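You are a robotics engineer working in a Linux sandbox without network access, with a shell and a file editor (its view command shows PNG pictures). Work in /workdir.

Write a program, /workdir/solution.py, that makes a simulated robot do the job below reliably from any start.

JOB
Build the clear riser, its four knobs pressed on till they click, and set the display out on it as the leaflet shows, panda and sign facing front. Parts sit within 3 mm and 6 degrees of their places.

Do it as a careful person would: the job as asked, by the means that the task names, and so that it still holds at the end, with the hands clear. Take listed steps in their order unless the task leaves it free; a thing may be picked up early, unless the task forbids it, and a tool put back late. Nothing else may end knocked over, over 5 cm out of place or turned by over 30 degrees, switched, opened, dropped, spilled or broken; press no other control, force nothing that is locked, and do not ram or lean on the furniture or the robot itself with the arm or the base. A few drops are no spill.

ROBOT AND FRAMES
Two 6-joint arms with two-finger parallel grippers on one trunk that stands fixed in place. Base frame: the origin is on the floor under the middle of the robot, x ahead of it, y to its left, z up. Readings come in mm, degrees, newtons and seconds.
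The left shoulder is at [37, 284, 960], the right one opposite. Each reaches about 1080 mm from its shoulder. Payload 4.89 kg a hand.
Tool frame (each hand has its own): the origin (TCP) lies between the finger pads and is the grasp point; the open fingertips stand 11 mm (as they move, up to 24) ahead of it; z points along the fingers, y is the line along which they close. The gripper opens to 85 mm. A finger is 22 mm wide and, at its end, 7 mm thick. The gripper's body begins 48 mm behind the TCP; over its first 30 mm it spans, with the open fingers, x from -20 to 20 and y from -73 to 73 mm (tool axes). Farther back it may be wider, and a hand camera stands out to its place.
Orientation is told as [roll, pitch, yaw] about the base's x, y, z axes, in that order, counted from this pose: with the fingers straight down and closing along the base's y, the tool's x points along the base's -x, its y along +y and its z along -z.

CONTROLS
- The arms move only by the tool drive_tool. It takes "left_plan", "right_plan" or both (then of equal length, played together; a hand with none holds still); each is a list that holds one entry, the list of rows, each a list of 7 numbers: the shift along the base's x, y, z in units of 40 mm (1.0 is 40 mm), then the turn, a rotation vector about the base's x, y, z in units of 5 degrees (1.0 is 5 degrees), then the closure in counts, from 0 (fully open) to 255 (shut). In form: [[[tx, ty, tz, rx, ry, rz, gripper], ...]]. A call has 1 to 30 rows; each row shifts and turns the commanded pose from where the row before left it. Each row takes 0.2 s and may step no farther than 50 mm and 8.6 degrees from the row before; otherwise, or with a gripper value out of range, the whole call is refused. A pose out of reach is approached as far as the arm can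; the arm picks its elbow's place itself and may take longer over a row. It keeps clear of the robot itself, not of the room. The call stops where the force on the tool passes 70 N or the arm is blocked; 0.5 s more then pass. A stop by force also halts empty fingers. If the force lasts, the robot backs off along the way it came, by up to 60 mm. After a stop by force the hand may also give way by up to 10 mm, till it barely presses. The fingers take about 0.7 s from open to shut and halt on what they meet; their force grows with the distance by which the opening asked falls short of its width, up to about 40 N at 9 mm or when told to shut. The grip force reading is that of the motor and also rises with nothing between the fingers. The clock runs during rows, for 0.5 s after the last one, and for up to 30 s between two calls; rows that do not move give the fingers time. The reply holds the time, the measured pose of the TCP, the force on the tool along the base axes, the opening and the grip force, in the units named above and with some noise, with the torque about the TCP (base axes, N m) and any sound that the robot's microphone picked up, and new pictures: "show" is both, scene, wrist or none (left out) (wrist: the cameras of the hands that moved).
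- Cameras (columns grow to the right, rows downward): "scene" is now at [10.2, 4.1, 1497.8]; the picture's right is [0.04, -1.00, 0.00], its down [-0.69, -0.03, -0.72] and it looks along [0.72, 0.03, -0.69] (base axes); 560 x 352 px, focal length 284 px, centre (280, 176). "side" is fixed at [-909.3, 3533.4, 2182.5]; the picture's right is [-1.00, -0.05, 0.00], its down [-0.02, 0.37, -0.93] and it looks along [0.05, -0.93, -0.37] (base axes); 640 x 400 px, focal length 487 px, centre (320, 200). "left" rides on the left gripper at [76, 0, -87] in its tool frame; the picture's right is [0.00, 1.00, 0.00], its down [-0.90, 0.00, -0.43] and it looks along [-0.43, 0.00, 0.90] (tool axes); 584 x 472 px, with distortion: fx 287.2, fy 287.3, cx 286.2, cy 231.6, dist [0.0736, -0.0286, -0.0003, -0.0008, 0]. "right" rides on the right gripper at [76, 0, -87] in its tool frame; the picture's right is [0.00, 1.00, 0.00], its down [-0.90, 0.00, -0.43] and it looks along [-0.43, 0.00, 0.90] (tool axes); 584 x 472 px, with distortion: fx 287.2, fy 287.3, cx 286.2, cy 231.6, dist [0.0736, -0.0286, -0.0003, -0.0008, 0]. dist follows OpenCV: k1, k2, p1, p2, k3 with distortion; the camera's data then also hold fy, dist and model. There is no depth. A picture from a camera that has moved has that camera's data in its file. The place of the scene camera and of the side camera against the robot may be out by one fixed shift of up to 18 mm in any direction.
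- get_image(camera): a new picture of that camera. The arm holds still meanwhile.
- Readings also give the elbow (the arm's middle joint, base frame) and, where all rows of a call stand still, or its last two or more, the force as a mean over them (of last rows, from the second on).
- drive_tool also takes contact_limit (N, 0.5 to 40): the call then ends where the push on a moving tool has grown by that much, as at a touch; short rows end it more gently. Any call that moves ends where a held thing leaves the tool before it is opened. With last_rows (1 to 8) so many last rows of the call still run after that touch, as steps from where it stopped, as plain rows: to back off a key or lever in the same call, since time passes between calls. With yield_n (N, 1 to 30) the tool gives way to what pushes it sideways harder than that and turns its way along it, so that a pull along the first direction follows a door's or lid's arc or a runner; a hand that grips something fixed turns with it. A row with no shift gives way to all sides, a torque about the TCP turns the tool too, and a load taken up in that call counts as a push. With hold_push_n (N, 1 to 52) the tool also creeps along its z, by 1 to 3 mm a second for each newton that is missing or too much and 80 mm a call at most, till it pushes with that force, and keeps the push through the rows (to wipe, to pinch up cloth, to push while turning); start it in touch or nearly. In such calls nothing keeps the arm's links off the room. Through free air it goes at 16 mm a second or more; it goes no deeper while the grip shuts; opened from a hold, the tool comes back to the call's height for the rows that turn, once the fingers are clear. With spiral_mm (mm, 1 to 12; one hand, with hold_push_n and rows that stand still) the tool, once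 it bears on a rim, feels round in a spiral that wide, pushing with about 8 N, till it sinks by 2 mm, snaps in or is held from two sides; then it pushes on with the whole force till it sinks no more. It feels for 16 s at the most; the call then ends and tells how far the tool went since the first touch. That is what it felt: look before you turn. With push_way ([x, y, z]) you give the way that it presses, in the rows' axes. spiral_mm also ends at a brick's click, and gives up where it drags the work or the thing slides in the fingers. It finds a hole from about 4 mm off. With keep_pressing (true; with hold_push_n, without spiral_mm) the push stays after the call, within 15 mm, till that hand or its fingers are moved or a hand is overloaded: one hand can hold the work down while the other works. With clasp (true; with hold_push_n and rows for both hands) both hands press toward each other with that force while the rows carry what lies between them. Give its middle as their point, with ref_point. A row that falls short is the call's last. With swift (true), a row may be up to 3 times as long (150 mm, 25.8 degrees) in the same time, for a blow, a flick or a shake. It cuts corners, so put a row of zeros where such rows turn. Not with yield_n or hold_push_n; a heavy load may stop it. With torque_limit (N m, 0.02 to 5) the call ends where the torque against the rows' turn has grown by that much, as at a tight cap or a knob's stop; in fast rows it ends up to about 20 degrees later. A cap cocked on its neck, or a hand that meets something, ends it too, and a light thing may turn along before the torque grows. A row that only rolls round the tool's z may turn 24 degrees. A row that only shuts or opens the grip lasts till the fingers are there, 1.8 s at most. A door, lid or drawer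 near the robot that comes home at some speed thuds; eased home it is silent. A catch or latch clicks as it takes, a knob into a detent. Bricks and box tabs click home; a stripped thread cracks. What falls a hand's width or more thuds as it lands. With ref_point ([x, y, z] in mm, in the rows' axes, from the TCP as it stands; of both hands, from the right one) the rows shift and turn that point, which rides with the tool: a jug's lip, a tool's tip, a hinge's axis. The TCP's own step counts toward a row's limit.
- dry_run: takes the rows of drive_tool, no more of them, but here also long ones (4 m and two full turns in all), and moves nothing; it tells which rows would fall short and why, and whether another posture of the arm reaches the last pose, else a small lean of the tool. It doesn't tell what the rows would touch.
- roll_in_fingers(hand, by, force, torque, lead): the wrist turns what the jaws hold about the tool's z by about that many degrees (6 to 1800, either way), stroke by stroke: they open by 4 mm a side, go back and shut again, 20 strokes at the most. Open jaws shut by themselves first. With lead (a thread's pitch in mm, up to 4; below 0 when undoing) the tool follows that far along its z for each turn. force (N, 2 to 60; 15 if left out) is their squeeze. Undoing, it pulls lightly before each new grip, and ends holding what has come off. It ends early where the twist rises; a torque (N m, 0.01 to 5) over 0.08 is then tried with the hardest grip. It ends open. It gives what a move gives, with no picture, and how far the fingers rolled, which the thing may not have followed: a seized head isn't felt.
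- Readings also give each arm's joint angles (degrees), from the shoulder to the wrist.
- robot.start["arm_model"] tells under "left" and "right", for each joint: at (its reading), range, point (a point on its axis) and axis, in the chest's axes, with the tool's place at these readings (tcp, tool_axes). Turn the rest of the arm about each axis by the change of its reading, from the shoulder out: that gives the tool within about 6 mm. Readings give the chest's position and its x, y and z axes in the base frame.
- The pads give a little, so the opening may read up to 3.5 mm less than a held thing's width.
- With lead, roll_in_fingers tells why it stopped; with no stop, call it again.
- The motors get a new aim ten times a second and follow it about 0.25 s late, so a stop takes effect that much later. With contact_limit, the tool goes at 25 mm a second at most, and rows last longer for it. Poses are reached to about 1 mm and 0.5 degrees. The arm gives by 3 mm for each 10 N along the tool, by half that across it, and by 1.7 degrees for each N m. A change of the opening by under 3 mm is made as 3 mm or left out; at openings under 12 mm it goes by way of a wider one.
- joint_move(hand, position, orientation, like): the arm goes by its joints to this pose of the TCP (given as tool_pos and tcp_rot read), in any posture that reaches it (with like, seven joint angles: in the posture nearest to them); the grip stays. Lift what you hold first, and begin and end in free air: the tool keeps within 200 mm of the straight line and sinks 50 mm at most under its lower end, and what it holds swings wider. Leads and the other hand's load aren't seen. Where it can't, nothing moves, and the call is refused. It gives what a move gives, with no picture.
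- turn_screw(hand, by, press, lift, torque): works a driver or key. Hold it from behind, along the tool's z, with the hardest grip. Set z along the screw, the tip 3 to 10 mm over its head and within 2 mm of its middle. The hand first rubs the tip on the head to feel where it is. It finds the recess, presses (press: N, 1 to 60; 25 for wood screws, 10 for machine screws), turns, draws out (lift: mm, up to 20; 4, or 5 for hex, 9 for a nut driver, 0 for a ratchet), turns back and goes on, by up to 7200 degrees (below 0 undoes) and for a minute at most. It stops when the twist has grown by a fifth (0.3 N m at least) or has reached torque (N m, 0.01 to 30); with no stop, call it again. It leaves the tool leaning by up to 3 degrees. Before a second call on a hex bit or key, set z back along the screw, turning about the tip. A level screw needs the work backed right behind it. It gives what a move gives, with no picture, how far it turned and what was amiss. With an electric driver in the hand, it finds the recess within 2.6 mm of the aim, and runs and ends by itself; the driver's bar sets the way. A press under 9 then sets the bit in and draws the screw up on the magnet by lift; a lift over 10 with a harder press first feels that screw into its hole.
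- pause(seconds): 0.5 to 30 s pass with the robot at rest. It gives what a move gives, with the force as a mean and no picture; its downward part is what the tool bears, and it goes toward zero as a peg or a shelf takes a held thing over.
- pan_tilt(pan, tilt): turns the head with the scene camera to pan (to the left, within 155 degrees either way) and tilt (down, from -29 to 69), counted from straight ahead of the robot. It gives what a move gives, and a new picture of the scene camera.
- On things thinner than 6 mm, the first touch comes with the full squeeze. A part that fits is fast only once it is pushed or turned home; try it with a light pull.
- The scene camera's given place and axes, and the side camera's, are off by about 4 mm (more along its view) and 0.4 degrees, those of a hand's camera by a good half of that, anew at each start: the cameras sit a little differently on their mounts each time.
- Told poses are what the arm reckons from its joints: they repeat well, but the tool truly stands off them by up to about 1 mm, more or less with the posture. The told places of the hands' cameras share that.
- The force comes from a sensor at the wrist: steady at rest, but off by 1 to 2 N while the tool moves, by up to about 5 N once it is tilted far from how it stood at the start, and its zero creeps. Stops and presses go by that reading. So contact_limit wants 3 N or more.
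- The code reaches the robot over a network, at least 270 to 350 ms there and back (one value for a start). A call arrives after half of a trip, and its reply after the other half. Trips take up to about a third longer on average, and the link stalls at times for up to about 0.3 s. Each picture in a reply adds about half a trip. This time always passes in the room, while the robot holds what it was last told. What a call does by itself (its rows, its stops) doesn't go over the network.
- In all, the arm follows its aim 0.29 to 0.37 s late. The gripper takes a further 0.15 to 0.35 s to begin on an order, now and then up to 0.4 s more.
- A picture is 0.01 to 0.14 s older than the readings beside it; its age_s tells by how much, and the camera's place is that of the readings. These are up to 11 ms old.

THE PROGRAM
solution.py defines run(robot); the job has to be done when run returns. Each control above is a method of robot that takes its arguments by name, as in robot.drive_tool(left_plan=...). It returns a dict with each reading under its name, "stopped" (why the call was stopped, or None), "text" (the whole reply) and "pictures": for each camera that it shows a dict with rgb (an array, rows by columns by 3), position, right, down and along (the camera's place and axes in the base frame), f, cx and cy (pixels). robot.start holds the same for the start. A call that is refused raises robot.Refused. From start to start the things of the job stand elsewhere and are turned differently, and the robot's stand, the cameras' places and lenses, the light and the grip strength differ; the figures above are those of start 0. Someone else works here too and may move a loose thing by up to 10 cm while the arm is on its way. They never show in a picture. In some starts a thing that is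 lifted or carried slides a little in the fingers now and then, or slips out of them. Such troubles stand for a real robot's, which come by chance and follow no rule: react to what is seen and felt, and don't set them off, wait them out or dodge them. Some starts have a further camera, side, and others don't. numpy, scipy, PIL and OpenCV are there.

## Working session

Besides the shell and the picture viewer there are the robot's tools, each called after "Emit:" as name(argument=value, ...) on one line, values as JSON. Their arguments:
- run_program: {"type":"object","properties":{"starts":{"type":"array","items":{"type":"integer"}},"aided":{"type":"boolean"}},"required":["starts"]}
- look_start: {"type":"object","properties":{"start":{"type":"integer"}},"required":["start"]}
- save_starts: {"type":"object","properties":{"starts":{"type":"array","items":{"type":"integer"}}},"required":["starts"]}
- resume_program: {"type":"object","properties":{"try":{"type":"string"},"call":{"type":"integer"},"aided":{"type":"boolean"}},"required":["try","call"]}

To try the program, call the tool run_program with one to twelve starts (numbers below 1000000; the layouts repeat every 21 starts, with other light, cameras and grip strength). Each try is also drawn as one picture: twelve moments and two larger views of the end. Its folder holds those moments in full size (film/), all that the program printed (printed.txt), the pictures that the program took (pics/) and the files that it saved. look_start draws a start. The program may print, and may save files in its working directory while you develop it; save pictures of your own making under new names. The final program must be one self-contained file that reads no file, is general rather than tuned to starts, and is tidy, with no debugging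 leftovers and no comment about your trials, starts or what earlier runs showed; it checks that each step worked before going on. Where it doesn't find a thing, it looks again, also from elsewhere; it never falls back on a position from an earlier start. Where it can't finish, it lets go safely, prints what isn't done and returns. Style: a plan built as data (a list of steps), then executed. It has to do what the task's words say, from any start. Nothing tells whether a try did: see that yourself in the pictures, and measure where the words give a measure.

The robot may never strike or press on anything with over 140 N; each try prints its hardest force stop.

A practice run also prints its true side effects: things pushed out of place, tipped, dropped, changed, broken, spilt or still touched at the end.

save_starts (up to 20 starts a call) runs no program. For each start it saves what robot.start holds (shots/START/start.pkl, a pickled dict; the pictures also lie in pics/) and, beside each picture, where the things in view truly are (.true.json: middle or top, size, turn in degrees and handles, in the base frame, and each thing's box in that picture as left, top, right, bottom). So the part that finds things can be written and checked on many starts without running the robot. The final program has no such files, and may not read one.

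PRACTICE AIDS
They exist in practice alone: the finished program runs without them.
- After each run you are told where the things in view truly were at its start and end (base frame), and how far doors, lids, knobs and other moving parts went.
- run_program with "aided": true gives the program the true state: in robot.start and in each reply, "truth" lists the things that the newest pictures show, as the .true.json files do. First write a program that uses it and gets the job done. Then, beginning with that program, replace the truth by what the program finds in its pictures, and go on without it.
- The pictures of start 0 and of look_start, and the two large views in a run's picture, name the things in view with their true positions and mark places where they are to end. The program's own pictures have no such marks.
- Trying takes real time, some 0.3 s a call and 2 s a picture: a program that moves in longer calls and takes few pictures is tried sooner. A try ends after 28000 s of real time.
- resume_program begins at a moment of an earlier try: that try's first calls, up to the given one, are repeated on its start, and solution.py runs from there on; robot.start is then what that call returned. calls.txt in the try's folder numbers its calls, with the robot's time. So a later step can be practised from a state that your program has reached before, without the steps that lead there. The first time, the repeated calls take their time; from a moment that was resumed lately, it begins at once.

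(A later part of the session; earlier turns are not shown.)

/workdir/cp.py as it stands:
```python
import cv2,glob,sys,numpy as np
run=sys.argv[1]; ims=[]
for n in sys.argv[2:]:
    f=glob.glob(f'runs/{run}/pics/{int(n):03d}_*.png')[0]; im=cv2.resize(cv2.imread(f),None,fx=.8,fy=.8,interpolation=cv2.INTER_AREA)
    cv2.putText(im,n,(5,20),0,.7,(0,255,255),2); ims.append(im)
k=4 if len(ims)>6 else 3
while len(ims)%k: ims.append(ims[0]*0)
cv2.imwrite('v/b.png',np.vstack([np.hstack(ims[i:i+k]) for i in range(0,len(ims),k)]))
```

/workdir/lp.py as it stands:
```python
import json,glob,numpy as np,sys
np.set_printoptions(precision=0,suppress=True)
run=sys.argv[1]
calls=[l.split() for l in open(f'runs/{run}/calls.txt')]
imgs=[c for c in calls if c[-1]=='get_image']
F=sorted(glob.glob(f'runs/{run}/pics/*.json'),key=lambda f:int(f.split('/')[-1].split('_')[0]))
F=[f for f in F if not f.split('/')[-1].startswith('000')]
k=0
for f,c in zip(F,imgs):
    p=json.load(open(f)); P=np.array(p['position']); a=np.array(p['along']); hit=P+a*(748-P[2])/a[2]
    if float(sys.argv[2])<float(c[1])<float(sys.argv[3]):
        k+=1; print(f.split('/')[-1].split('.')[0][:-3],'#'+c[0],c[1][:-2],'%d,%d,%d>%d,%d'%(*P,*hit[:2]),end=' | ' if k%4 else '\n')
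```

Emit:
run_program(starts=[204,205,206,207,208,209,210,211,212,213,214,215], aided=false)

```text
start 204: the program ran to its end; ended at 1543 s after 573 calls; force stops 0; side effects: none; picture: runs/068_start204/film.png
truly, at the start (base frame, mm): riser plinth middle [875.0, 36.0, 756.0], turned -90.0 degrees; riser post middle [942.0, 480.0, 801.0], turned -76.0 degrees; riser post middle [954.0, 433.0, 801.0], turned -76.0 degrees; riser post middle [966.0, 387.0, 801.0], turned -76.0 degrees; riser post middle [977.0, 340.0, 801.0], turned -76.0 degrees; clear riser deck middle [687.0, 76.0, 755.0], turned -85.0 degrees; small cocoa tub middle [1053.0, -121.0, 784.0], turned -71.0 degrees; small cocoa tub middle [1010.0, -218.0, 784.0], turned -65.0 degrees; panda ornament middle [832.0, -387.0, 780.0], turned 15.0 degrees; oblong sweet dish middle [699.0, -214.0, 750.0], turned 146.0 degrees; foil truffle middle [911.0, -384.0, 750.0], turned 100.0 degrees; foil truffle middle [916.0, -305.0, 750.0], turned -106.0 degrees; foil truffle middle [710.0, -455.0, 750.0], turned -163.0 degrees; roast sample tin middle [985.0, 269.0, 771.0], turned 3.0 degrees; roast sample tin middle [721.0, 374.0, 771.0], turned -129.0 degrees; roast sample tin middle [732.0, 489.0, 771.0], turned 178.0 degrees
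truly, at the end (base frame, mm): riser plinth middle [806.0, 59.0, 756.0], turned -90.0 degrees; riser post middle [802.0, -104.0, 803.0], turned -121.0 degrees; riser post middle [804.0, 221.0, 803.0], turned -90.0 degrees; riser post middle [878.0, -105.0, 803.0], turned -136.0 degrees; riser post middle [880.0, 221.0, 803.0], turned -76.0 degrees; clear riser deck middle [840.0, 58.0, 860.0], turned -90.0 degrees; small cocoa tub middle [838.0, 169.0, 894.0], turned -91.0 degrees; small cocoa tub middle [838.0, 101.0, 894.0], turned -90.0 degrees; panda ornament middle [839.0, 31.0, 890.0], turned -94.0 degrees; oblong sweet dish middle [837.0, -45.0, 860.0], turned 89.0 degrees; foil truffle middle [808.0, -44.0, 864.0], turned 134.0 degrees; foil truffle middle [837.0, -44.0, 864.0], turned -62.0 degrees; roast sample tin middle [747.0, 184.0, 777.0], turned 3.0 degrees; roast sample tin middle [748.0, 113.0, 777.0], turned -144.0 degrees; roast sample tin middle [746.0, 44.0, 777.0], turned 132.0 degrees; cocoa sign middle [745.0, -51.0, 790.0], turned -91.0 degrees
set knob 1 on its post: the fingers did not close on the knob as they should; trying again
set knob 1 on its post: the knob slipped out of the fingers; trying again
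lay truffle 2 in the dish: the truffle slipped out of the fingers; trying again
lay truffle 2 in the dish: the truffle slipped out of the fingers; trying again
The riser is built and the display is set out.

start 205: the program ran to its end; ended at 1178 s after 441 calls; force stops 0; side effects: none; picture: runs/068_start205/film.png
truly, at the start (base frame, mm): riser plinth middle [998.0, -78.0, 756.0], turned 3.0 degrees; riser post middle [937.0, 489.0, 801.0], turned -101.0 degrees; riser post middle [928.0, 442.0, 801.0], turned -101.0 degrees; riser post middle [918.0, 395.0, 801.0], turned -101.0 degrees; riser post middle [909.0, 347.0, 801.0], turned -101.0 degrees; clear riser deck middle [682.0, 28.0, 755.0], turned -90.0 degrees; small cocoa tub middle [990.0, -247.0, 784.0], turned -21.0 degrees; small cocoa tub middle [774.0, -451.0, 784.0], turned -56.0 degrees; panda ornament middle [877.0, -475.0, 780.0], turned -95.0 degrees; oblong sweet dish middle [1001.0, -384.0, 750.0], turned 140.0 degrees; foil truffle middle [733.0, -341.0, 750.0], turned 19.0 degrees; foil truffle middle [851.0, -223.0, 750.0], turned 99.0 degrees; foil truffle middle [873.0, -291.0, 750.0], turned -133.0 degrees; roast sample tin middle [716.0, 413.0, 771.0], turned 134.0 degrees; roast sample tin middle [749.0, 311.0, 771.0], turned 110.0 degrees; roast sample tin middle [787.0, 120.0, 771.0], turned 122.0 degrees
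truly, at the end (base frame, mm): riser plinth middle [805.0, 1.0, 756.0], turned -89.0 degrees; riser post middle [807.0, -162.0, 803.0], turned -148.0 degrees; riser post middle [798.0, 164.0, 803.0], turned -118.0 degrees; riser post middle [882.0, -160.0, 803.0], turned -149.0 degrees; riser post middle [874.0, 166.0, 803.0], turned -119.0 degrees; clear riser deck middle [840.0, 3.0, 860.0], turned -88.0 degrees; small cocoa tub middle [834.0, 115.0, 894.0], turned -88.0 degrees; small cocoa tub middle [836.0, 45.0, 894.0], turned -88.0 degrees; panda ornament middle [838.0, -25.0, 890.0], turned -88.0 degrees; oblong sweet dish middle [840.0, -101.0, 860.0], turned 92.0 degrees; foil truffle middle [868.0, -100.0, 864.0], turned 45.0 degrees; foil truffle middle [841.0, -101.0, 864.0], turned 115.0 degrees; foil truffle middle [812.0, -102.0, 864.0], turned -116.0 degrees; roast sample tin middle [743.0, 124.0, 777.0], turned 120.0 degrees; roast sample tin middle [745.0, 53.0, 777.0], turned 96.0 degrees; roast sample tin middle [746.0, -16.0, 777.0], turned 95.0 degrees
The riser is built and the display is set out.

start 206: the program ran to its end; ended at 1195 s after 469 calls; force stops 0; side effects: none; picture: runs/068_start206/film.png
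truly, at the start (base frame, mm): riser plinth middle [867.0, 47.0, 756.0], turned -90.0 degrees; riser post middle [972.0, 442.0, 801.0], turned -107.0 degrees; riser post middle [957.0, 396.0, 801.0], turned -107.0 degrees; riser post middle [943.0, 351.0, 801.0], turned -107.0 degrees; riser post middle [929.0, 305.0, 801.0], turned -107.0 degrees; clear riser deck middle [677.0, 39.0, 755.0], turned -91.0 degrees; small cocoa tub middle [1036.0, -65.0, 784.0], turned -69.0 degrees; small cocoa tub middle [1039.0, -158.0, 784.0], turned -139.0 degrees; panda ornament middle [703.0, -443.0, 780.0], turned -54.0 degrees; oblong sweet dish middle [857.0, -232.0, 750.0], turned -127.0 degrees; foil truffle middle [1008.0, -310.0, 750.0], turned -138.0 degrees; foil truffle middle [979.0, -374.0, 750.0], turned 77.0 degrees; foil truffle middle [700.0, -199.0, 750.0], turned -94.0 degrees; roast sample tin middle [679.0, 376.0, 771.0], turned 99.0 degrees; roast sample tin middle [743.0, 524.0, 771.0], turned -11.0 degrees; roast sample tin middle [686.0, 280.0, 771.0], turned 149.0 degrees
truly, at the end (base frame, mm): riser plinth middle [806.0, 39.0, 756.0], turned -90.0 degrees; riser post middle [804.0, -124.0, 803.0], turned -149.0 degrees; riser post middle [802.0, 202.0, 803.0], turned -120.0 degrees; riser post middle [880.0, -123.0, 803.0], turned -179.0 degrees; riser post middle [878.0, 202.0, 803.0], turned -120.0 degrees; clear riser deck middle [840.0, 40.0, 860.0], turned -90.0 degrees; small cocoa tub middle [837.0, 151.0, 894.0], turned -90.0 degrees; small cocoa tub middle [837.0, 84.0, 894.0], turned -90.0 degrees; panda ornament middle [837.0, 11.0, 890.0], turned -89.0 degrees; oblong sweet dish middle [838.0, -63.0, 860.0], turned -90.0 degrees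; foil truffle middle [807.0, -63.0, 864.0], turned -125.0 degrees; foil truffle middle [867.0, -63.0, 864.0], turned 92.0 degrees; foil truffle middle [837.0, -63.0, 864.0], turned -78.0 degrees; roast sample tin middle [745.0, 164.0, 777.0], turned 85.0 degrees; roast sample tin middle [745.0, 93.0, 777.0], turned -40.0 degrees; roast sample tin middle [746.0, 22.0, 777.0], turned 104.0 degrees
The riser is built and the display is set out.

start 207: the program ran to its end; ended at 1421 s after 539 calls; force stops 0; side effects: none; picture: runs/068_start207/film.png
truly, at the start (base frame, mm): riser plinth middle [1011.0, 111.0, 756.0], turned 0.0 degrees; riser post middle [922.0, 511.0, 801.0], turned -84.0 degrees; riser post middle [931.0, 416.0, 801.0], turned -84.0 degrees; riser post middle [936.0, 368.0, 801.0], turned -84.0 degrees; clear riser deck middle [733.0, 150.0, 755.0], turned -88.0 degrees; small cocoa tub middle [884.0, -72.0, 784.0], turned 137.0 degrees; small cocoa tub middle [828.0, -299.0, 784.0], turned 123.0 degrees; panda ornament middle [914.0, -353.0, 780.0], turned -173.0 degrees; oblong sweet dish middle [869.0, -190.0, 750.0], turned -43.0 degrees; foil truffle middle [984.0, -146.0, 750.0], turned -117.0 degrees; foil truffle middle [618.0, -183.0, 750.0], turned 113.0 degrees; foil truffle middle [750.0, -374.0, 750.0], turned 168.0 degrees; roast sample tin middle [935.0, 653.0, 771.0], turned 1.0 degrees; roast sample tin middle [678.0, 536.0, 771.0], turned 92.0 degrees; roast sample tin middle [866.0, 253.0, 771.0], turned -21.0 degrees; cocoa sign middle [727.0, -254.0, 776.0], turned -79.0 degrees
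truly, at the end (base frame, mm): riser plinth middle [805.0, 82.0, 756.0], turned -88.0 degrees; riser post middle [809.0, -81.0, 803.0], turned -118.0 degrees; riser post middle [797.0, 245.0, 803.0], turned -103.0 degrees; riser post middle [885.0, -79.0, 803.0], turned -163.0 degrees; clear riser deck middle [840.0, 83.0, 860.0], turned -88.0 degrees; small cocoa tub middle [834.0, 195.0, 894.0], turned 92.0 degrees; small cocoa tub middle [835.0, 126.0, 894.0], turned 91.0 degrees; panda ornament middle [837.0, 54.0, 890.0], turned -90.0 degrees; oblong sweet dish middle [841.0, -20.0, 860.0], turned -88.0 degrees; foil truffle middle [842.0, -21.0, 864.0], turned -55.0 degrees; foil truffle middle [813.0, -20.0, 864.0], turned 129.0 degrees; roast sample tin middle [741.0, 204.0, 777.0], turned -13.0 degrees; roast sample tin middle [744.0, 135.0, 777.0], turned 65.0 degrees; roast sample tin middle [746.0, 64.0, 777.0], turned -34.0 degrees; cocoa sign middle [749.0, -30.0, 790.0], turned -88.0 degrees; riser knob middle [885.0, -79.0, 859.0], turned 45.0 degrees
set knob 2 on its post: the plinth is not where it was; trying again
set the green tub on its mark: the green tub slipped out of the fingers; trying again
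The riser is built and the display is set out.

start 208: the program ran to its end; ended at 1104 s after 422 calls; force stops 0; side effects: none; picture: runs/068_start208/film.png
truly, at the start (base frame, mm): riser plinth middle [881.0, 56.0, 756.0], turned -83.0 degrees; riser post middle [920.0, 457.0, 801.0], turned -68.0 degrees; riser post middle [937.0, 412.0, 801.0], turned -68.0 degrees; riser post middle [955.0, 368.0, 801.0], turned -68.0 degrees; riser post middle [973.0, 323.0, 801.0], turned -68.0 degrees; clear riser deck middle [686.0, 14.0, 755.0], turned -89.0 degrees; small cocoa tub middle [961.0, -199.0, 784.0], turned -113.0 degrees; small cocoa tub middle [719.0, -431.0, 784.0], turned 135.0 degrees; panda ornament middle [941.0, -403.0, 780.0], turned 138.0 degrees; oblong sweet dish middle [784.0, -215.0, 750.0], turned -94.0 degrees; foil truffle middle [1028.0, -257.0, 750.0], turned 113.0 degrees; foil truffle middle [892.0, -232.0, 750.0], turned 153.0 degrees; foil truffle middle [963.0, -276.0, 750.0], turned 82.0 degrees; roast sample tin middle [771.0, 555.0, 771.0], turned 111.0 degrees; roast sample tin middle [731.0, 392.0, 771.0], turned -1.0 degrees; roast sample tin middle [667.0, 374.0, 771.0], turned 72.0 degrees
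truly, at the end (base frame, mm): riser plinth middle [806.0, 52.0, 756.0], turned -89.0 degrees; riser post middle [808.0, -110.0, 803.0], turned -104.0 degrees; riser post middle [800.0, 215.0, 803.0], turned -73.0 degrees; riser post middle [883.0, -110.0, 803.0], turned -179.0 degrees; riser post middle [876.0, 217.0, 803.0], turned -74.0 degrees; clear riser deck middle [841.0, 52.0, 860.0], turned -89.0 degrees; small cocoa tub middle [835.0, 164.0, 894.0], turned -88.0 degrees; small cocoa tub middle [838.0, 96.0, 894.0], turned 92.0 degrees; panda ornament middle [839.0, 25.0, 890.0], turned -89.0 degrees; oblong sweet dish middle [841.0, -51.0, 860.0], turned -88.0 degrees; foil truffle middle [841.0, -50.0, 864.0], turned -160.0 degrees; foil truffle middle [812.0, -52.0, 864.0], turned 103.0 degrees; roast sample tin middle [744.0, 176.0, 777.0], turned 67.0 degrees; roast sample tin middle [746.0, 106.0, 777.0], turned -30.0 degrees; roast sample tin middle [748.0, 35.0, 777.0], turned 43.0 degrees; cocoa sign middle [749.0, -58.0, 790.0], turned -89.0 degrees
The riser is built and the display is set out.

start 209: the program ran to its end; ended at 1183 s after 441 calls; force stops 0; side effects: none; picture: runs/068_start209/film.png
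truly, at the start (base frame, mm): riser plinth middle [878.0, 19.0, 756.0], turned -89.0 degrees; riser post middle [937.0, 477.0, 801.0], turned -75.0 degrees; riser post middle [949.0, 430.0, 801.0], turned -75.0 degrees; riser post middle [961.0, 384.0, 801.0], turned -75.0 degrees; riser post middle [973.0, 338.0, 801.0], turned -75.0 degrees; clear riser deck middle [681.0, 37.0, 755.0], turned -90.0 degrees; small cocoa tub middle [770.0, -322.0, 784.0], turned 135.0 degrees; small cocoa tub middle [1083.0, -235.0, 784.0], turned 90.0 degrees; panda ornament middle [957.0, -375.0, 780.0], turned -142.0 degrees; oblong sweet dish middle [787.0, -225.0, 750.0], turned -90.0 degrees; foil truffle middle [686.0, -426.0, 750.0], turned -90.0 degrees; foil truffle middle [1022.0, -190.0, 750.0], turned -148.0 degrees; foil truffle middle [660.0, -195.0, 750.0], turned 137.0 degrees; roast sample tin middle [699.0, 265.0, 771.0], turned -29.0 degrees; roast sample tin middle [646.0, 351.0, 771.0], turned 176.0 degrees; roast sample tin middle [734.0, 531.0, 771.0], turned 39.0 degrees
truly, at the end (base frame, mm): riser plinth middle [804.0, 30.0, 756.0], turned -90.0 degrees; riser post middle [802.0, -133.0, 803.0], turned -122.0 degrees; riser post middle [800.0, 193.0, 803.0], turned -90.0 degrees; riser post middle [878.0, -132.0, 803.0], turned -150.0 degrees; riser post middle [876.0, 194.0, 803.0], turned -89.0 degrees; clear riser deck middle [839.0, 31.0, 860.0], turned -89.0 degrees; small cocoa tub middle [835.0, 142.0, 894.0], turned 90.0 degrees; small cocoa tub middle [836.0, 73.0, 894.0], turned 91.0 degrees; panda ornament middle [837.0, 2.0, 890.0], turned -89.0 degrees; oblong sweet dish middle [837.0, -72.0, 860.0], turned -90.0 degrees; roast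 sample tin middle [743.0, 155.0, 777.0], turned -44.0 degrees; roast sample tin middle [744.0, 86.0, 777.0], turned 146.0 degrees; roast sample tin middle [744.0, 14.0, 777.0], turned -10.0 degrees; cocoa sign middle [745.0, -81.0, 790.0], turned -90.0 degrees; riser knob middle [878.0, -132.0, 859.0], turned 159.0 degrees; riser knob middle [876.0, 194.0, 859.0], turned -24.0 degrees
The riser is built and the display is set out.

start 210: the program ran to its end; ended at 1160 s after 448 calls; force stops 0; side effects: none; picture: runs/068_start210/film.png
truly, at the start (base frame, mm): riser plinth middle [903.0, 40.0, 756.0], turned -91.0 degrees; riser post middle [956.0, 454.0, 801.0], turned -89.0 degrees; riser post middle [956.0, 406.0, 801.0], turned -89.0 degrees; riser post middle [957.0, 358.0, 801.0], turned -89.0 degrees; riser post middle [958.0, 310.0, 801.0], turned -89.0 degrees; clear riser deck middle [688.0, 64.0, 755.0], turned 97.0 degrees; small cocoa tub middle [789.0, -239.0, 784.0], turned -104.0 degrees; small cocoa tub middle [968.0, -341.0, 784.0], turned 11.0 degrees; panda ornament middle [854.0, -469.0, 780.0], turned 110.0 degrees; oblong sweet dish middle [653.0, -201.0, 750.0], turned 82.0 degrees; foil truffle middle [660.0, -376.0, 750.0], turned 139.0 degrees; foil truffle middle [856.0, -224.0, 750.0], turned 96.0 degrees; foil truffle middle [882.0, -393.0, 750.0], turned -79.0 degrees; roast sample tin middle [784.0, 308.0, 771.0], turned -175.0 degrees; roast sample tin middle [787.0, 554.0, 771.0], turned 82.0 degrees; roast sample tin middle [705.0, 303.0, 771.0], turned 136.0 degrees
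truly, at the end (base frame, mm): riser plinth middle [798.0, 51.0, 756.0], turned -90.0 degrees; riser post middle [797.0, -112.0, 803.0], turned -134.0 degrees; riser post middle [794.0, 215.0, 803.0], turned -104.0 degrees; riser post middle [873.0, -111.0, 803.0], turned -135.0 degrees; riser post middle [870.0, 215.0, 803.0], turned -105.0 degrees; clear riser deck middle [833.0, 52.0, 860.0], turned -89.0 degrees; small cocoa tub middle [828.0, 164.0, 894.0], turned -90.0 degrees; small cocoa tub middle [830.0, 95.0, 894.0], turned 90.0 degrees; panda ornament middle [831.0, 22.0, 890.0], turned -89.0 degrees; oblong sweet dish middle [832.0, -52.0, 860.0], turned 90.0 degrees; roast sample tin middle [738.0, 175.0, 777.0], turned 170.0 degrees; roast sample tin middle [738.0, 106.0, 777.0], turned 52.0 degrees; roast sample tin middle [739.0, 35.0, 777.0], turned 126.0 degrees; cocoa sign middle [739.0, -60.0, 790.0], turned -90.0 degrees; riser knob middle [870.0, 215.0, 859.0], turned -169.0 degrees; riser knob middle [794.0, 215.0, 859.0], turned -135.0 degrees
lay the deck on the posts: the deck slipped out of the fingers; trying again
The riser is built and the display is set out.

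start 211: the program ran to its end; ended at 1090 s after 422 calls; force stops 0; side effects: none; picture: runs/068_start211/film.png
truly, at the start (base frame, mm): riser plinth middle [876.0, 27.0, 756.0], turned -90.0 degrees; riser post middle [939.0, 475.0, 801.0], turned -90.0 degrees; riser post middle [939.0, 427.0, 801.0], turned -90.0 degrees; riser post middle [938.0, 379.0, 801.0], turned -90.0 degrees; riser post middle [938.0, 331.0, 801.0], turned -90.0 degrees; clear riser deck middle [689.0, 26.0, 755.0], turned -93.0 degrees; small cocoa tub middle [920.0, -256.0, 784.0], turned -78.0 degrees; small cocoa tub middle [816.0, -359.0, 784.0], turned 62.0 degrees; panda ornament middle [674.0, -206.0, 780.0], turned -101.0 degrees; oblong sweet dish middle [816.0, -251.0, 750.0], turned -90.0 degrees; foil truffle middle [627.0, -301.0, 750.0], turned -73.0 degrees; foil truffle middle [983.0, -298.0, 750.0], turned -39.0 degrees; foil truffle middle [723.0, -460.0, 750.0], turned -142.0 degrees; roast sample tin middle [747.0, 532.0, 771.0], turned -28.0 degrees; roast sample tin middle [765.0, 286.0, 771.0], turned 31.0 degrees; roast sample tin middle [848.0, 566.0, 771.0], turned 125.0 degrees
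truly, at the end (base frame, mm): riser plinth middle [806.0, 41.0, 756.0], turned -90.0 degrees; riser post middle [804.0, -122.0, 803.0], turned -135.0 degrees; riser post middle [803.0, 203.0, 803.0], turned -105.0 degrees; riser post middle [880.0, -122.0, 803.0], turned -151.0 degrees; riser post middle [879.0, 203.0, 803.0], turned -89.0 degrees; clear riser deck middle [841.0, 40.0, 860.0], turned -90.0 degrees; small cocoa tub middle [837.0, 153.0, 894.0], turned -90.0 degrees; small cocoa tub middle [837.0, 84.0, 894.0], turned 90.0 degrees; panda ornament middle [838.0, 13.0, 890.0], turned -89.0 degrees; oblong sweet dish middle [838.0, -64.0, 860.0], turned -90.0 degrees; foil truffle middle [808.0, -65.0, 864.0], turned -57.0 degrees; foil truffle middle [837.0, -63.0, 864.0], turned 7.0 degrees; roast sample tin middle [747.0, 165.0, 777.0], turned -43.0 degrees; roast sample tin middle [747.0, 94.0, 777.0], turned 17.0 degrees; roast sample tin middle [747.0, 25.0, 777.0], turned 80.0 degrees; cocoa sign middle [747.0, -69.0, 790.0], turned -90.0 degrees
The riser is built and the display is set out.

start 212: the program ran to its end; ended at 1234 s after 452 calls; force stops 0; side effects: none; picture: runs/068_start212/film.png
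truly, at the start (base frame, mm): riser plinth middle [886.0, -51.0, 756.0], turned -95.0 degrees; riser post middle [924.0, 331.0, 801.0], turned -86.0 degrees; riser post middle [927.0, 283.0, 801.0], turned -86.0 degrees; riser post middle [930.0, 235.0, 801.0], turned -86.0 degrees; riser post middle [933.0, 187.0, 801.0], turned -86.0 degrees; clear riser deck middle [684.0, -63.0, 755.0], turned -95.0 degrees; small cocoa tub middle [868.0, -457.0, 784.0], turned 138.0 degrees; small cocoa tub middle [1133.0, -289.0, 784.0], turned 85.0 degrees; panda ornament middle [822.0, -323.0, 780.0], turned 153.0 degrees; oblong sweet dish middle [1026.0, -314.0, 750.0], turned 87.0 degrees; foil truffle middle [866.0, -547.0, 750.0], turned -105.0 degrees; foil truffle middle [662.0, -339.0, 750.0], turned 154.0 degrees; foil truffle middle [755.0, -348.0, 750.0], turned -39.0 degrees; roast sample tin middle [681.0, 217.0, 771.0], turned -125.0 degrees; roast sample tin middle [940.0, 420.0, 771.0], turned 119.0 degrees; roast sample tin middle [774.0, 209.0, 771.0], turned 160.0 degrees
truly, at the end (base frame, mm): riser plinth middle [807.0, -51.0, 756.0], turned -90.0 degrees; riser post middle [803.0, -214.0, 803.0], turned -121.0 degrees; riser post middle [805.0, 113.0, 803.0], turned -105.0 degrees; riser post middle [879.0, -214.0, 803.0], turned -149.0 degrees; riser post middle [881.0, 112.0, 803.0], turned -90.0 degrees; clear riser deck middle [842.0, -52.0, 860.0], turned -90.0 degrees; small cocoa tub middle [868.0, -457.0, 784.0], turned 138.0 degrees; small cocoa tub middle [1133.0, -289.0, 784.0], turned 85.0 degrees; panda ornament middle [822.0, -323.0, 780.0], turned 153.0 degrees; oblong sweet dish middle [1026.0, -314.0, 750.0], turned 87.0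 degrees; foil truffle middle [866.0, -547.0, 750.0], turned -105.0 degrees; foil truffle middle [662.0, -339.0, 750.0], turned 154.0 degrees; foil truffle middle [755.0, -348.0, 750.0], turned -39.0 degrees; roast sample tin middle [748.0, 74.0, 777.0], turned -140.0 degrees; roast sample tin middle [747.0, 4.0, 777.0], turned 89.0 degrees; roast sample tin middle [747.0, -66.0, 777.0], turned 144.0 degrees
set knob 2 on its post: the knob slipped out of the fingers; trying again
set knob 3 on its post: the knob slipped out of the fingers; trying again
Stopped: the knob is nowhere to be seen. Not done: set knob 3 on its post; set knob 4 on its post; press knob 1 till it clicks; press knob 2 till it clicks; press knob 3 till it clicks; press knob 4 till it clicks; measure the riser; set the green tub on its mark; set the red tub on its mark; set the dish on its mark; set the panda on its mark; lay truffle 1 in the dish; lay truffle 2 in the dish; lay truffle 3 in the dish; look the display over; move the hands clear

start 213: the program ran to its end; ended at 1132 s after 436 calls; force stops 0; side effects: none; picture: runs/068_start213/film.png
truly, at the start (base frame, mm): riser plinth middle [879.0, -37.0, 756.0], turned -87.0 degrees; riser post middle [910.0, 385.0, 801.0], turned -84.0 degrees; riser post middle [915.0, 337.0, 801.0], turned -84.0 degrees; riser post middle [920.0, 289.0, 801.0], turned -84.0 degrees; riser post middle [926.0, 242.0, 801.0], turned -84.0 degrees; clear riser deck middle [690.0, -37.0, 755.0], turned -90.0 degrees; small cocoa tub middle [1060.0, -173.0, 784.0], turned 88.0 degrees; small cocoa tub middle [933.0, -379.0, 784.0], turned 168.0 degrees; panda ornament middle [743.0, -440.0, 780.0], turned -159.0 degrees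; oblong sweet dish middle [846.0, -343.0, 750.0], turned -179.0 degrees; foil truffle middle [811.0, -425.0, 750.0], turned -88.0 degrees; foil truffle middle [1017.0, -425.0, 750.0], turned 54.0 degrees; foil truffle middle [673.0, -436.0, 750.0], turned -13.0 degrees; roast sample tin middle [703.0, 196.0, 771.0], turned 15.0 degrees; roast sample tin middle [707.0, 341.0, 771.0], turned 28.0 degrees; roast sample tin middle [995.0, 249.0, 771.0], turned 15.0 degrees
truly, at the end (base frame, mm): riser plinth middle [806.0, -37.0, 756.0], turned -89.0 degrees; riser post middle [806.0, -200.0, 803.0], turned -120.0 degrees; riser post middle [801.0, 126.0, 803.0], turned -104.0 degrees; riser post middle [882.0, -198.0, 803.0], turned -164.0 degrees; riser post middle [877.0, 127.0, 803.0], turned -89.0 degrees; clear riser deck middle [841.0, -36.0, 860.0], turned -89.0 degrees; small cocoa tub middle [837.0, 76.0, 894.0], turned 91.0 degrees; small cocoa tub middle [839.0, 6.0, 894.0], turned -89.0 degrees; panda ornament middle [839.0, -65.0, 890.0], turned -89.0 degrees; oblong sweet dish middle [841.0, -139.0, 860.0], turned -89.0 degrees; foil truffle middle [841.0, -139.0, 864.0], turned -42.0 degrees; foil truffle middle [869.0, -137.0, 864.0], turned 78.0 degrees; foil truffle middle [811.0, -139.0, 864.0], turned 15.0 degrees; roast sample tin middle [745.0, 87.0, 777.0], turned 1.0 degrees; roast sample tin middle [746.0, 18.0, 777.0], turned -1.0 degrees; roast sample tin middle [747.0, -53.0, 777.0], turned 1.0 degrees
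The riser is built and the display is set out.

start 214: the program ran to its end; ended at 1109 s after 429 calls; force stops 0; side effects: none; picture: runs/068_start214/film.png
truly, at the start (base frame, mm): riser plinth middle [884.0, 151.0, 756.0], turned -85.0 degrees; riser post middle [947.0, 544.0, 801.0], turned -88.0 degrees; riser post middle [949.0, 496.0, 801.0], turned -88.0 degrees; riser post middle [950.0, 448.0, 801.0], turned -88.0 degrees; riser post middle [952.0, 400.0, 801.0], turned -88.0 degrees; clear riser deck middle [683.0, 71.0, 755.0], turned -92.0 degrees; small cocoa tub middle [972.0, -314.0, 784.0], turned 75.0 degrees; small cocoa tub middle [801.0, -259.0, 784.0], turned 12.0 degrees; panda ornament middle [717.0, -374.0, 780.0], turned -178.0 degrees; oblong sweet dish middle [852.0, -119.0, 750.0], turned 84.0 degrees; foil truffle middle [1003.0, -121.0, 750.0], turned 87.0 degrees; foil truffle middle [715.0, -293.0, 750.0], turned -11.0 degrees; foil truffle middle [730.0, -238.0, 750.0], turned -97.0 degrees; roast sample tin middle [952.0, 662.0, 771.0], turned 32.0 degrees; roast sample tin middle [730.0, 471.0, 771.0], turned 39.0 degrees; roast sample tin middle [800.0, 601.0, 771.0], turned -165.0 degrees
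truly, at the end (base frame, mm): riser plinth middle [806.0, 113.0, 756.0], turned -89.0 degrees; riser post middle [808.0, -50.0, 803.0], turned -134.0 degrees; riser post middle [799.0, 277.0, 803.0], turned -103.0 degrees; riser post middle [884.0, -47.0, 803.0], turned -121.0 degrees; riser post middle [875.0, 279.0, 803.0], turned -103.0 degrees; clear riser deck middle [841.0, 114.0, 860.0], turned -89.0 degrees; small cocoa tub middle [834.0, 227.0, 894.0], turned 92.0 degrees; small cocoa tub middle [836.0, 157.0, 894.0], turned 91.0 degrees; panda ornament middle [838.0, 85.0, 890.0], turned -89.0 degrees; oblong sweet dish middle [840.0, 11.0, 860.0], turned 92.0 degrees; foil truffle middle [841.0, 10.0, 864.0], turned 164.0 degrees; foil truffle middle [870.0, 12.0, 864.0], turned -15.0 degrees; foil truffle middle [810.0, 10.0, 864.0], turned -99.0 degrees; roast sample tin middle [743.0, 238.0, 777.0], turned 19.0 degrees; roast sample tin middle [745.0, 167.0, 777.0], turned 10.0 degrees; roast sample tin middle [748.0, 96.0, 777.0], turned 152.0 degrees
The riser is built and the display is set out.

start 215: the program ran to its end; ended at 2970 s after 1023 calls; force stops 0; side effects: rd sweet1 on the floor; picture: runs/068_start215/film.png
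truly, at the start (base frame, mm): riser plinth middle [873.0, -53.0, 756.0], turned -88.0 degrees; riser post middle [926.0, 346.0, 801.0], turned -94.0 degrees; riser post middle [923.0, 298.0, 801.0], turned -94.0 degrees; riser post middle [920.0, 251.0, 801.0], turned -94.0 degrees; riser post middle [917.0, 203.0, 801.0], turned -94.0 degrees; clear riser deck middle [685.0, -33.0, 755.0], turned -89.0 degrees; small cocoa tub middle [977.0, -318.0, 784.0], turned 6.0 degrees; small cocoa tub middle [677.0, -525.0, 784.0], turned -95.0 degrees; panda ornament middle [833.0, -313.0, 780.0], turned 145.0 degrees; oblong sweet dish middle [946.0, -425.0, 750.0], turned -15.0 degrees; foil truffle middle [1023.0, -213.0, 750.0], turned 121.0 degrees; foil truffle middle [693.0, -262.0, 750.0], turned 57.0 degrees; foil truffle middle [875.0, -454.0, 750.0], turned -3.0 degrees; roast sample tin middle [763.0, 355.0, 771.0], turned 117.0 degrees; roast sample tin middle [697.0, 335.0, 771.0], turned -49.0 degrees; roast sample tin middle [1003.0, 240.0, 771.0], turned -119.0 degrees
truly, at the end (base frame, mm): riser plinth middle [809.0, -48.0, 756.0], turned -89.0 degrees; riser post middle [809.0, -211.0, 803.0], turned -146.0 degrees; riser post middle [804.0, 115.0, 803.0], turned -104.0 degrees; riser post middle [884.0, -210.0, 803.0], turned -148.0 degrees; riser post middle [880.0, 116.0, 803.0], turned -104.0 degrees; clear riser deck middle [844.0, -47.0, 860.0], turned -89.0 degrees; small cocoa tub middle [840.0, 64.0, 894.0], turned 91.0 degrees; small cocoa tub middle [840.0, -3.0, 894.0], turned -89.0 degrees; panda ornament middle [842.0, -76.0, 890.0], turned -90.0 degrees; oblong sweet dish middle [841.0, -150.0, 860.0], turned -90.0 degrees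; foil truffle middle [875.0, -454.0, 750.0], turned -3.0 degrees; roast sample tin middle [748.0, 76.0, 777.0], turned 103.0 degrees; roast sample tin middle [749.0, 6.0, 777.0], turned -64.0 degrees; roast sample tin middle [749.0, -63.0, 777.0], turned -163.0 degrees; cocoa sign middle [751.0, -159.0, 790.0], turned -89.0 degrees; riser knob middle [884.0, -210.0, 859.0], turned -84.0 degrees
n its mark: the panda slipped out of the fingers; trying again
set the panda on its mark: the fingers did not close on the panda as they should; trying again
set the panda on its mark: the fingers did not close on the panda as they should; trying again
set the panda on its mark: the fingers did not close on the panda as they should; trying again
set the panda on its mark: the fingers did not close on the panda as they should; trying again
set the panda on its mark: the fingers did not close on the panda as they should; trying again
set the panda on its mark: the fingers did not close on the panda as they should; trying again
set the panda on its mark: the fingers did not close on the panda as they should; trying again
set the panda on its mark: the fingers did not close on the panda as they should; trying again
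set the panda on its mark: the fingers did not close on the panda as they should; trying again
set the panda on its mark: the fingers did not close on the panda as they should; trying again
set the panda on its mark: the fingers did not close on the panda as they should; trying again
set the panda on its mark: the fingers did not close on the panda as they should; trying again
set the panda on its mark: the fingers did not close on the panda as they should; trying again
set the panda on its mark: the fingers did not close on the panda as they should; trying again
set the panda on its mark: the fingers did not close on the panda as they should; trying again
set the panda on its mark: the fingers did not close on the panda as they should; trying again
set the panda on its mark: the fingers did not close on the panda as they should; trying again
set the panda on its mark: the fingers did not close on the panda as they should; trying again
set the panda on its mark: the fingers did not close on the panda as they should; trying again
set the panda on its mark: the fingers did not close on the panda as they should; trying again
set the panda on its mark: the fingers did not close on the panda as they should; trying again
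set the panda on its mark: the fingers did not close on the panda as they should; trying again
set the panda on its mark: the fingers did not close on the panda as they should; trying again
lay truffle 1 in the dish: the truffle is not where it was; trying again
Stopped: the truffle is nowhere to be seen. Not done: lay truffle 1 in the dish; lay truffle 2 in the dish; lay truffle 3 in the dish; look the display over; move the hands clear
```

```bash
cd /workdir; head -c 500 runs/068_start215/printed.txt; echo; python lp.py 068_start212 730 1240; echo; echo; python lp.py 068_start215 880 1300
```

```text
set the orange tin in its socket: the orange tin is not where it was; trying again
set the panda on its mark: the panda slipped out of the fingers; trying again
set the panda on its mark: the fingers did not close on the panda as they should; trying again
set the panda on its mark: the fingers did not close on the panda as they should; trying again
set the panda on its mark: the fingers did not close on the panda as they should; trying again
set the panda on its mark: the fingers did not close o
329_ri #285 739 759,167,913>970,288 | 337_l #292 763 777,304,1023>859,162 | 339_l #294 767 694,160,1023>855,160 | 341_l #296 771 777,15,1023>857,156
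343_l #298 779 823,203,958>723,30 | 345_l #300 784 687,180,946>831,59 | 347_l #302 789 687,41,947>833,164 | 349_l #304 794 823,18,958>724,191
352_l #306 811 661,194,897>1124,-157 | 362_l #316 841 754,303,870>695,202 | 364_l #318 846 618,278,863>702,207 | 366_l #320 851 617,140,863>701,211
369_l #322 856 753,116,908>678,247 | 372_l #325 869 697,184,954>698,257 | 382_l #335 897 754,302,868>697,202 | 385_l #337 902 617,280,863>700,208
387_l #339 906 618,140,863>701,210 | 389_l #341 911 755,116,907>678,248 | 392_ri #344 926 647,155,896>698,204 | 398_ri #350 943 807,-232,1009>927,-201
404_ri #355 955 805,-233,1011>927,-201 | 407_l #358 965 700,265,893>769,265 | 414_l #365 982 723,208,1009>868,38 | 416_l #367 988 722,13,1010>867,182
418_l #369 994 712,303,1023>794,163 | 420_l #371 998 628,159,1023>793,159 | 423_l #373 1002 713,14,1024>794,154 | 425_l #375 1008 543,479,1166>745,477
427_l #377 1011 743,418,1155>1012,422 | 429_l #379 1015 620,150,1163>845,150 | 432_ri #382 1022 639,-449,1162>865,-450 | 434_ri #384 1026 742,-200,1156>1012,-199
436_ri #386 1029 544,-81,1166>744,-80 | 438_ri #388 1036 733,-231,1007>700,-412 | 441_ri #391 1045 733,-608,1007>700,-423 | 444_ri #394 1054 950,-231,1007>918,-411
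448_ri #397 1063 948,-597,1007>918,-415 | 451_ri #400 1073 731,48,1007>700,-134 | 454_ri #403 1082 731,-328,1007>702,-146 | 457_ri #406 1092 870,13,1007>841,-167
460_ri #409 1101 950,-327,1006>922,-144 | 463_ri #412 1111 655,-336,862>602,-430 | 465_ri #414 1116 521,-361,862>604,-430 | 468_ri #416 1121 520,-499,862>603,-428
470_ri #418 1126 657,-522,862>603,-428 | 473_ri #421 1137 650,-326,861>596,-419 | 475_ri #423 1142 515,-350,862>597,-420 | 477_ri #425 1147 514,-489,861>597,-418
479_ri #427 1152 649,-513,862>596,-419 | 482_l #430 1163 734,327,1008>703,145 | 485_l #433 1172 733,-49,1007>702,135 | 489_l #436 1182 951,327,1008>920,144
492_l #439 1191 871,-14,1008>841,168 | 495_l #442 1200 731,608,1007>702,425 | 498_l #445 1209 731,231,1008>702,414 | 501_l #448 1219 949,598,1008>918,415
504_l #451 1228 950,231,1008>920,412 | 

392_l #343 882 675,-125,1097>880,-124 | 395_ri #346 894 874,-327,934>1064,-310 | 402_ri #352 912 839,-37,1033>840,249 | 407_ri #357 923 841,-39,1041>838,258
409_ri #359 931 681,-460,968>673,-541 | 416_ri #365 950 820,54,1141>820,-91 | 422_ri #371 965 838,65,1077>839,-57 | 424_ri #373 973 928,-498,892>946,-431
429_ri #378 986 765,-151,1006>888,-149 | 434_ri #383 997 764,-151,1000>885,-150 | 437_ri #385 1000 750,-303,974>883,-313 | 444_ri #392 1020 749,-167,1029>833,-311
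446_ri #394 1024 666,-312,1022>826,-312 | 448_ri #396 1028 749,-456,1023>831,-314 | 450_ri #398 1038 776,-124,947>680,-288 | 452_ri #400 1043 580,-159,923>706,-266
454_ri #402 1048 579,-358,922>706,-251 | 456_ri #404 1052 775,-392,922>693,-248 | 459_ri #406 1065 677,-230,942>732,-295 | 468_ri #415 1088 614,-115,1022>694,-255
470_ri #417 1092 530,-259,1023>693,-260 | 472_ri #419 1096 615,-404,1022>695,-262 | 474_ri #421 1104 776,-126,941>684,-284 | 476_ri #423 1109 581,-160,923>708,-267
478_ri #425 1114 581,-360,922>708,-252 | 480_ri #427 1119 775,-394,922>693,-250 | 483_ri #429 1130 679,-231,942>734,-297 | 492_ri #438 1153 615,-114,1023>697,-255
494_ri #440 1157 532,-261,1022>694,-260 | 496_ri #442 1161 615,-405,1023>697,-265 | 498_ri #444 1169 777,-128,941>685,-286 | 500_ri #446 1174 581,-162,922>708,-269
502_ri #448 1179 581,-361,922>707,-255 | 504_ri #450 1184 776,-395,922>693,-250 | 507_ri #452 1194 679,-233,943>734,-298 | 516_ri #461 1218 615,-117,1024>696,-257
518_ri #463 1222 532,-261,1022>695,-261 | 520_ri #465 1226 616,-406,1022>696,-265 | 522_ri #467 1234 779,-129,948>684,-294 | 524_ri #469 1239 583,-162,922>710,-269
526_ri #471 1244 583,-359,922>711,-254 | 528_ri #473 1248 778,-395,923>694,-252 | 531_ri #475 1272 671,-225,951>690,-255 | 539_ri #483 1291 617,-117,1023>698,-258
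541_ri #485 1295 535,-260,1022>697,-260 | 543_ri #487 1299 617,-406,1022>699,-265 | 
```

View /workdir/runs/068_start215/film.png

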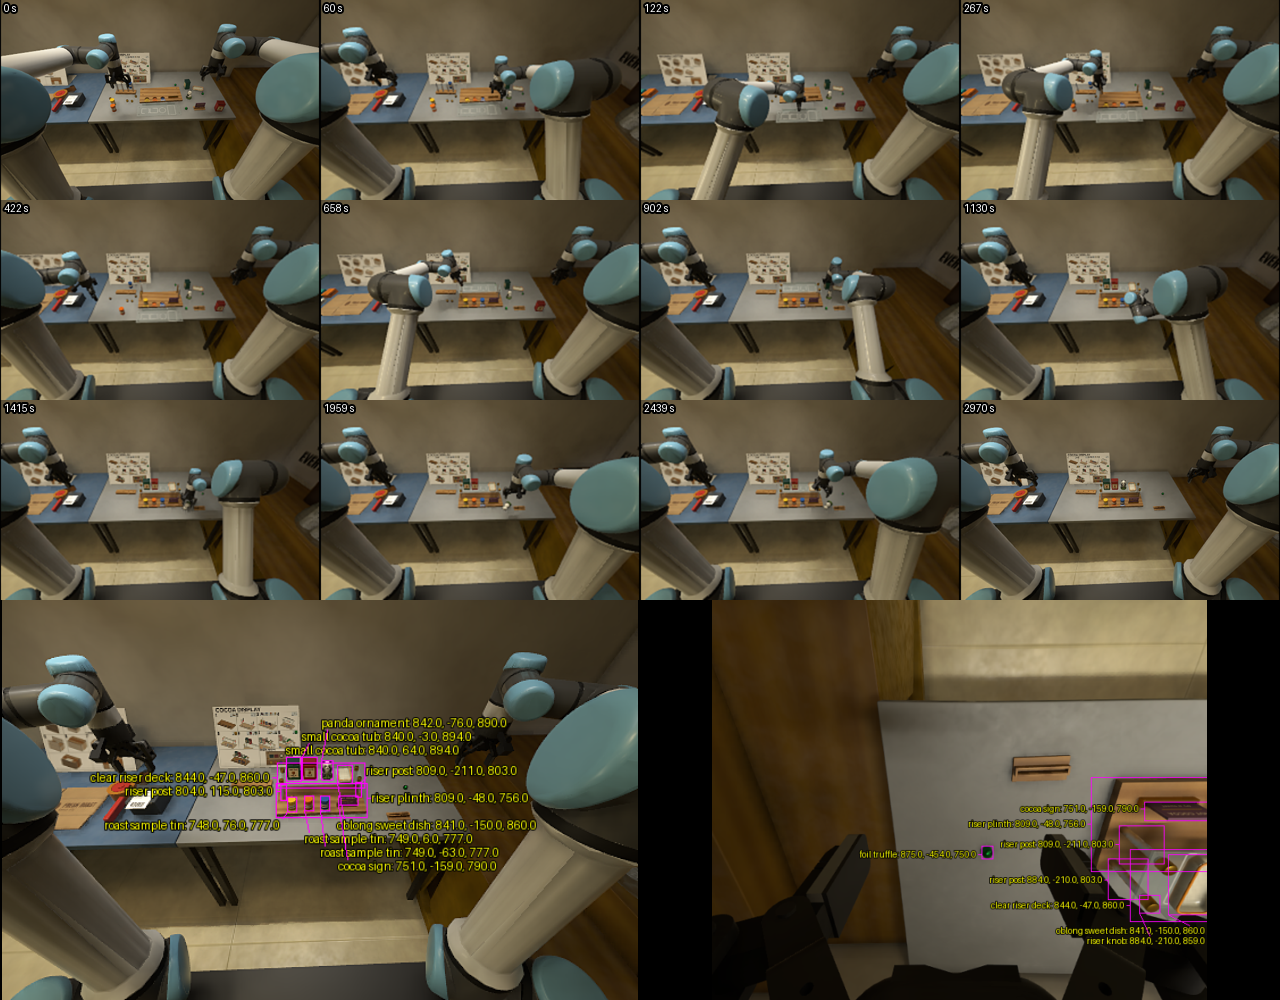

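```bash
cd /workdir && python cp.py 068_start215 437 444 446 450 452 454 456 459 && cp v/b.png v/c.png && python cp.py 068_start212 407 414 416 418 420 423 429 463; sed -n 358,366p runs/068_start212/calls.txt; sed -n 385,392p runs/068_start215/calls.txt; sed -n 406,415p runs/068_start215/calls.txt
```

```text
358 965.9 s get_image
359 967.6 s drive_tool
360 970.7 s drive_tool
361 973.1 s drive_tool
362 976.5 s drive_tool
363 978.5 s drive_tool
364 982.5 s drive_tool
365 982.9 s get_image
366 987.8 s drive_tool
385 1000.9 s get_image
386 1002.6 s drive_tool
387 1008.8 s drive_tool
388 1011.2 s drive_tool
389 1013.5 s drive_tool
390 1015.6 s drive_tool
391 1019.8 s drive_tool
392 1020.1 s get_image
406 1065.0 s get_image
407 1066.7 s drive_tool
408 1069.9 s drive_tool
409 1072.1 s drive_tool
410 1074.5 s drive_tool
411 1076.3 s drive_tool
412 1078.8 s drive_tool
413 1086.4 s drive_tool
414 1088.2 s drive_tool
415 1088.6 s get_image
```

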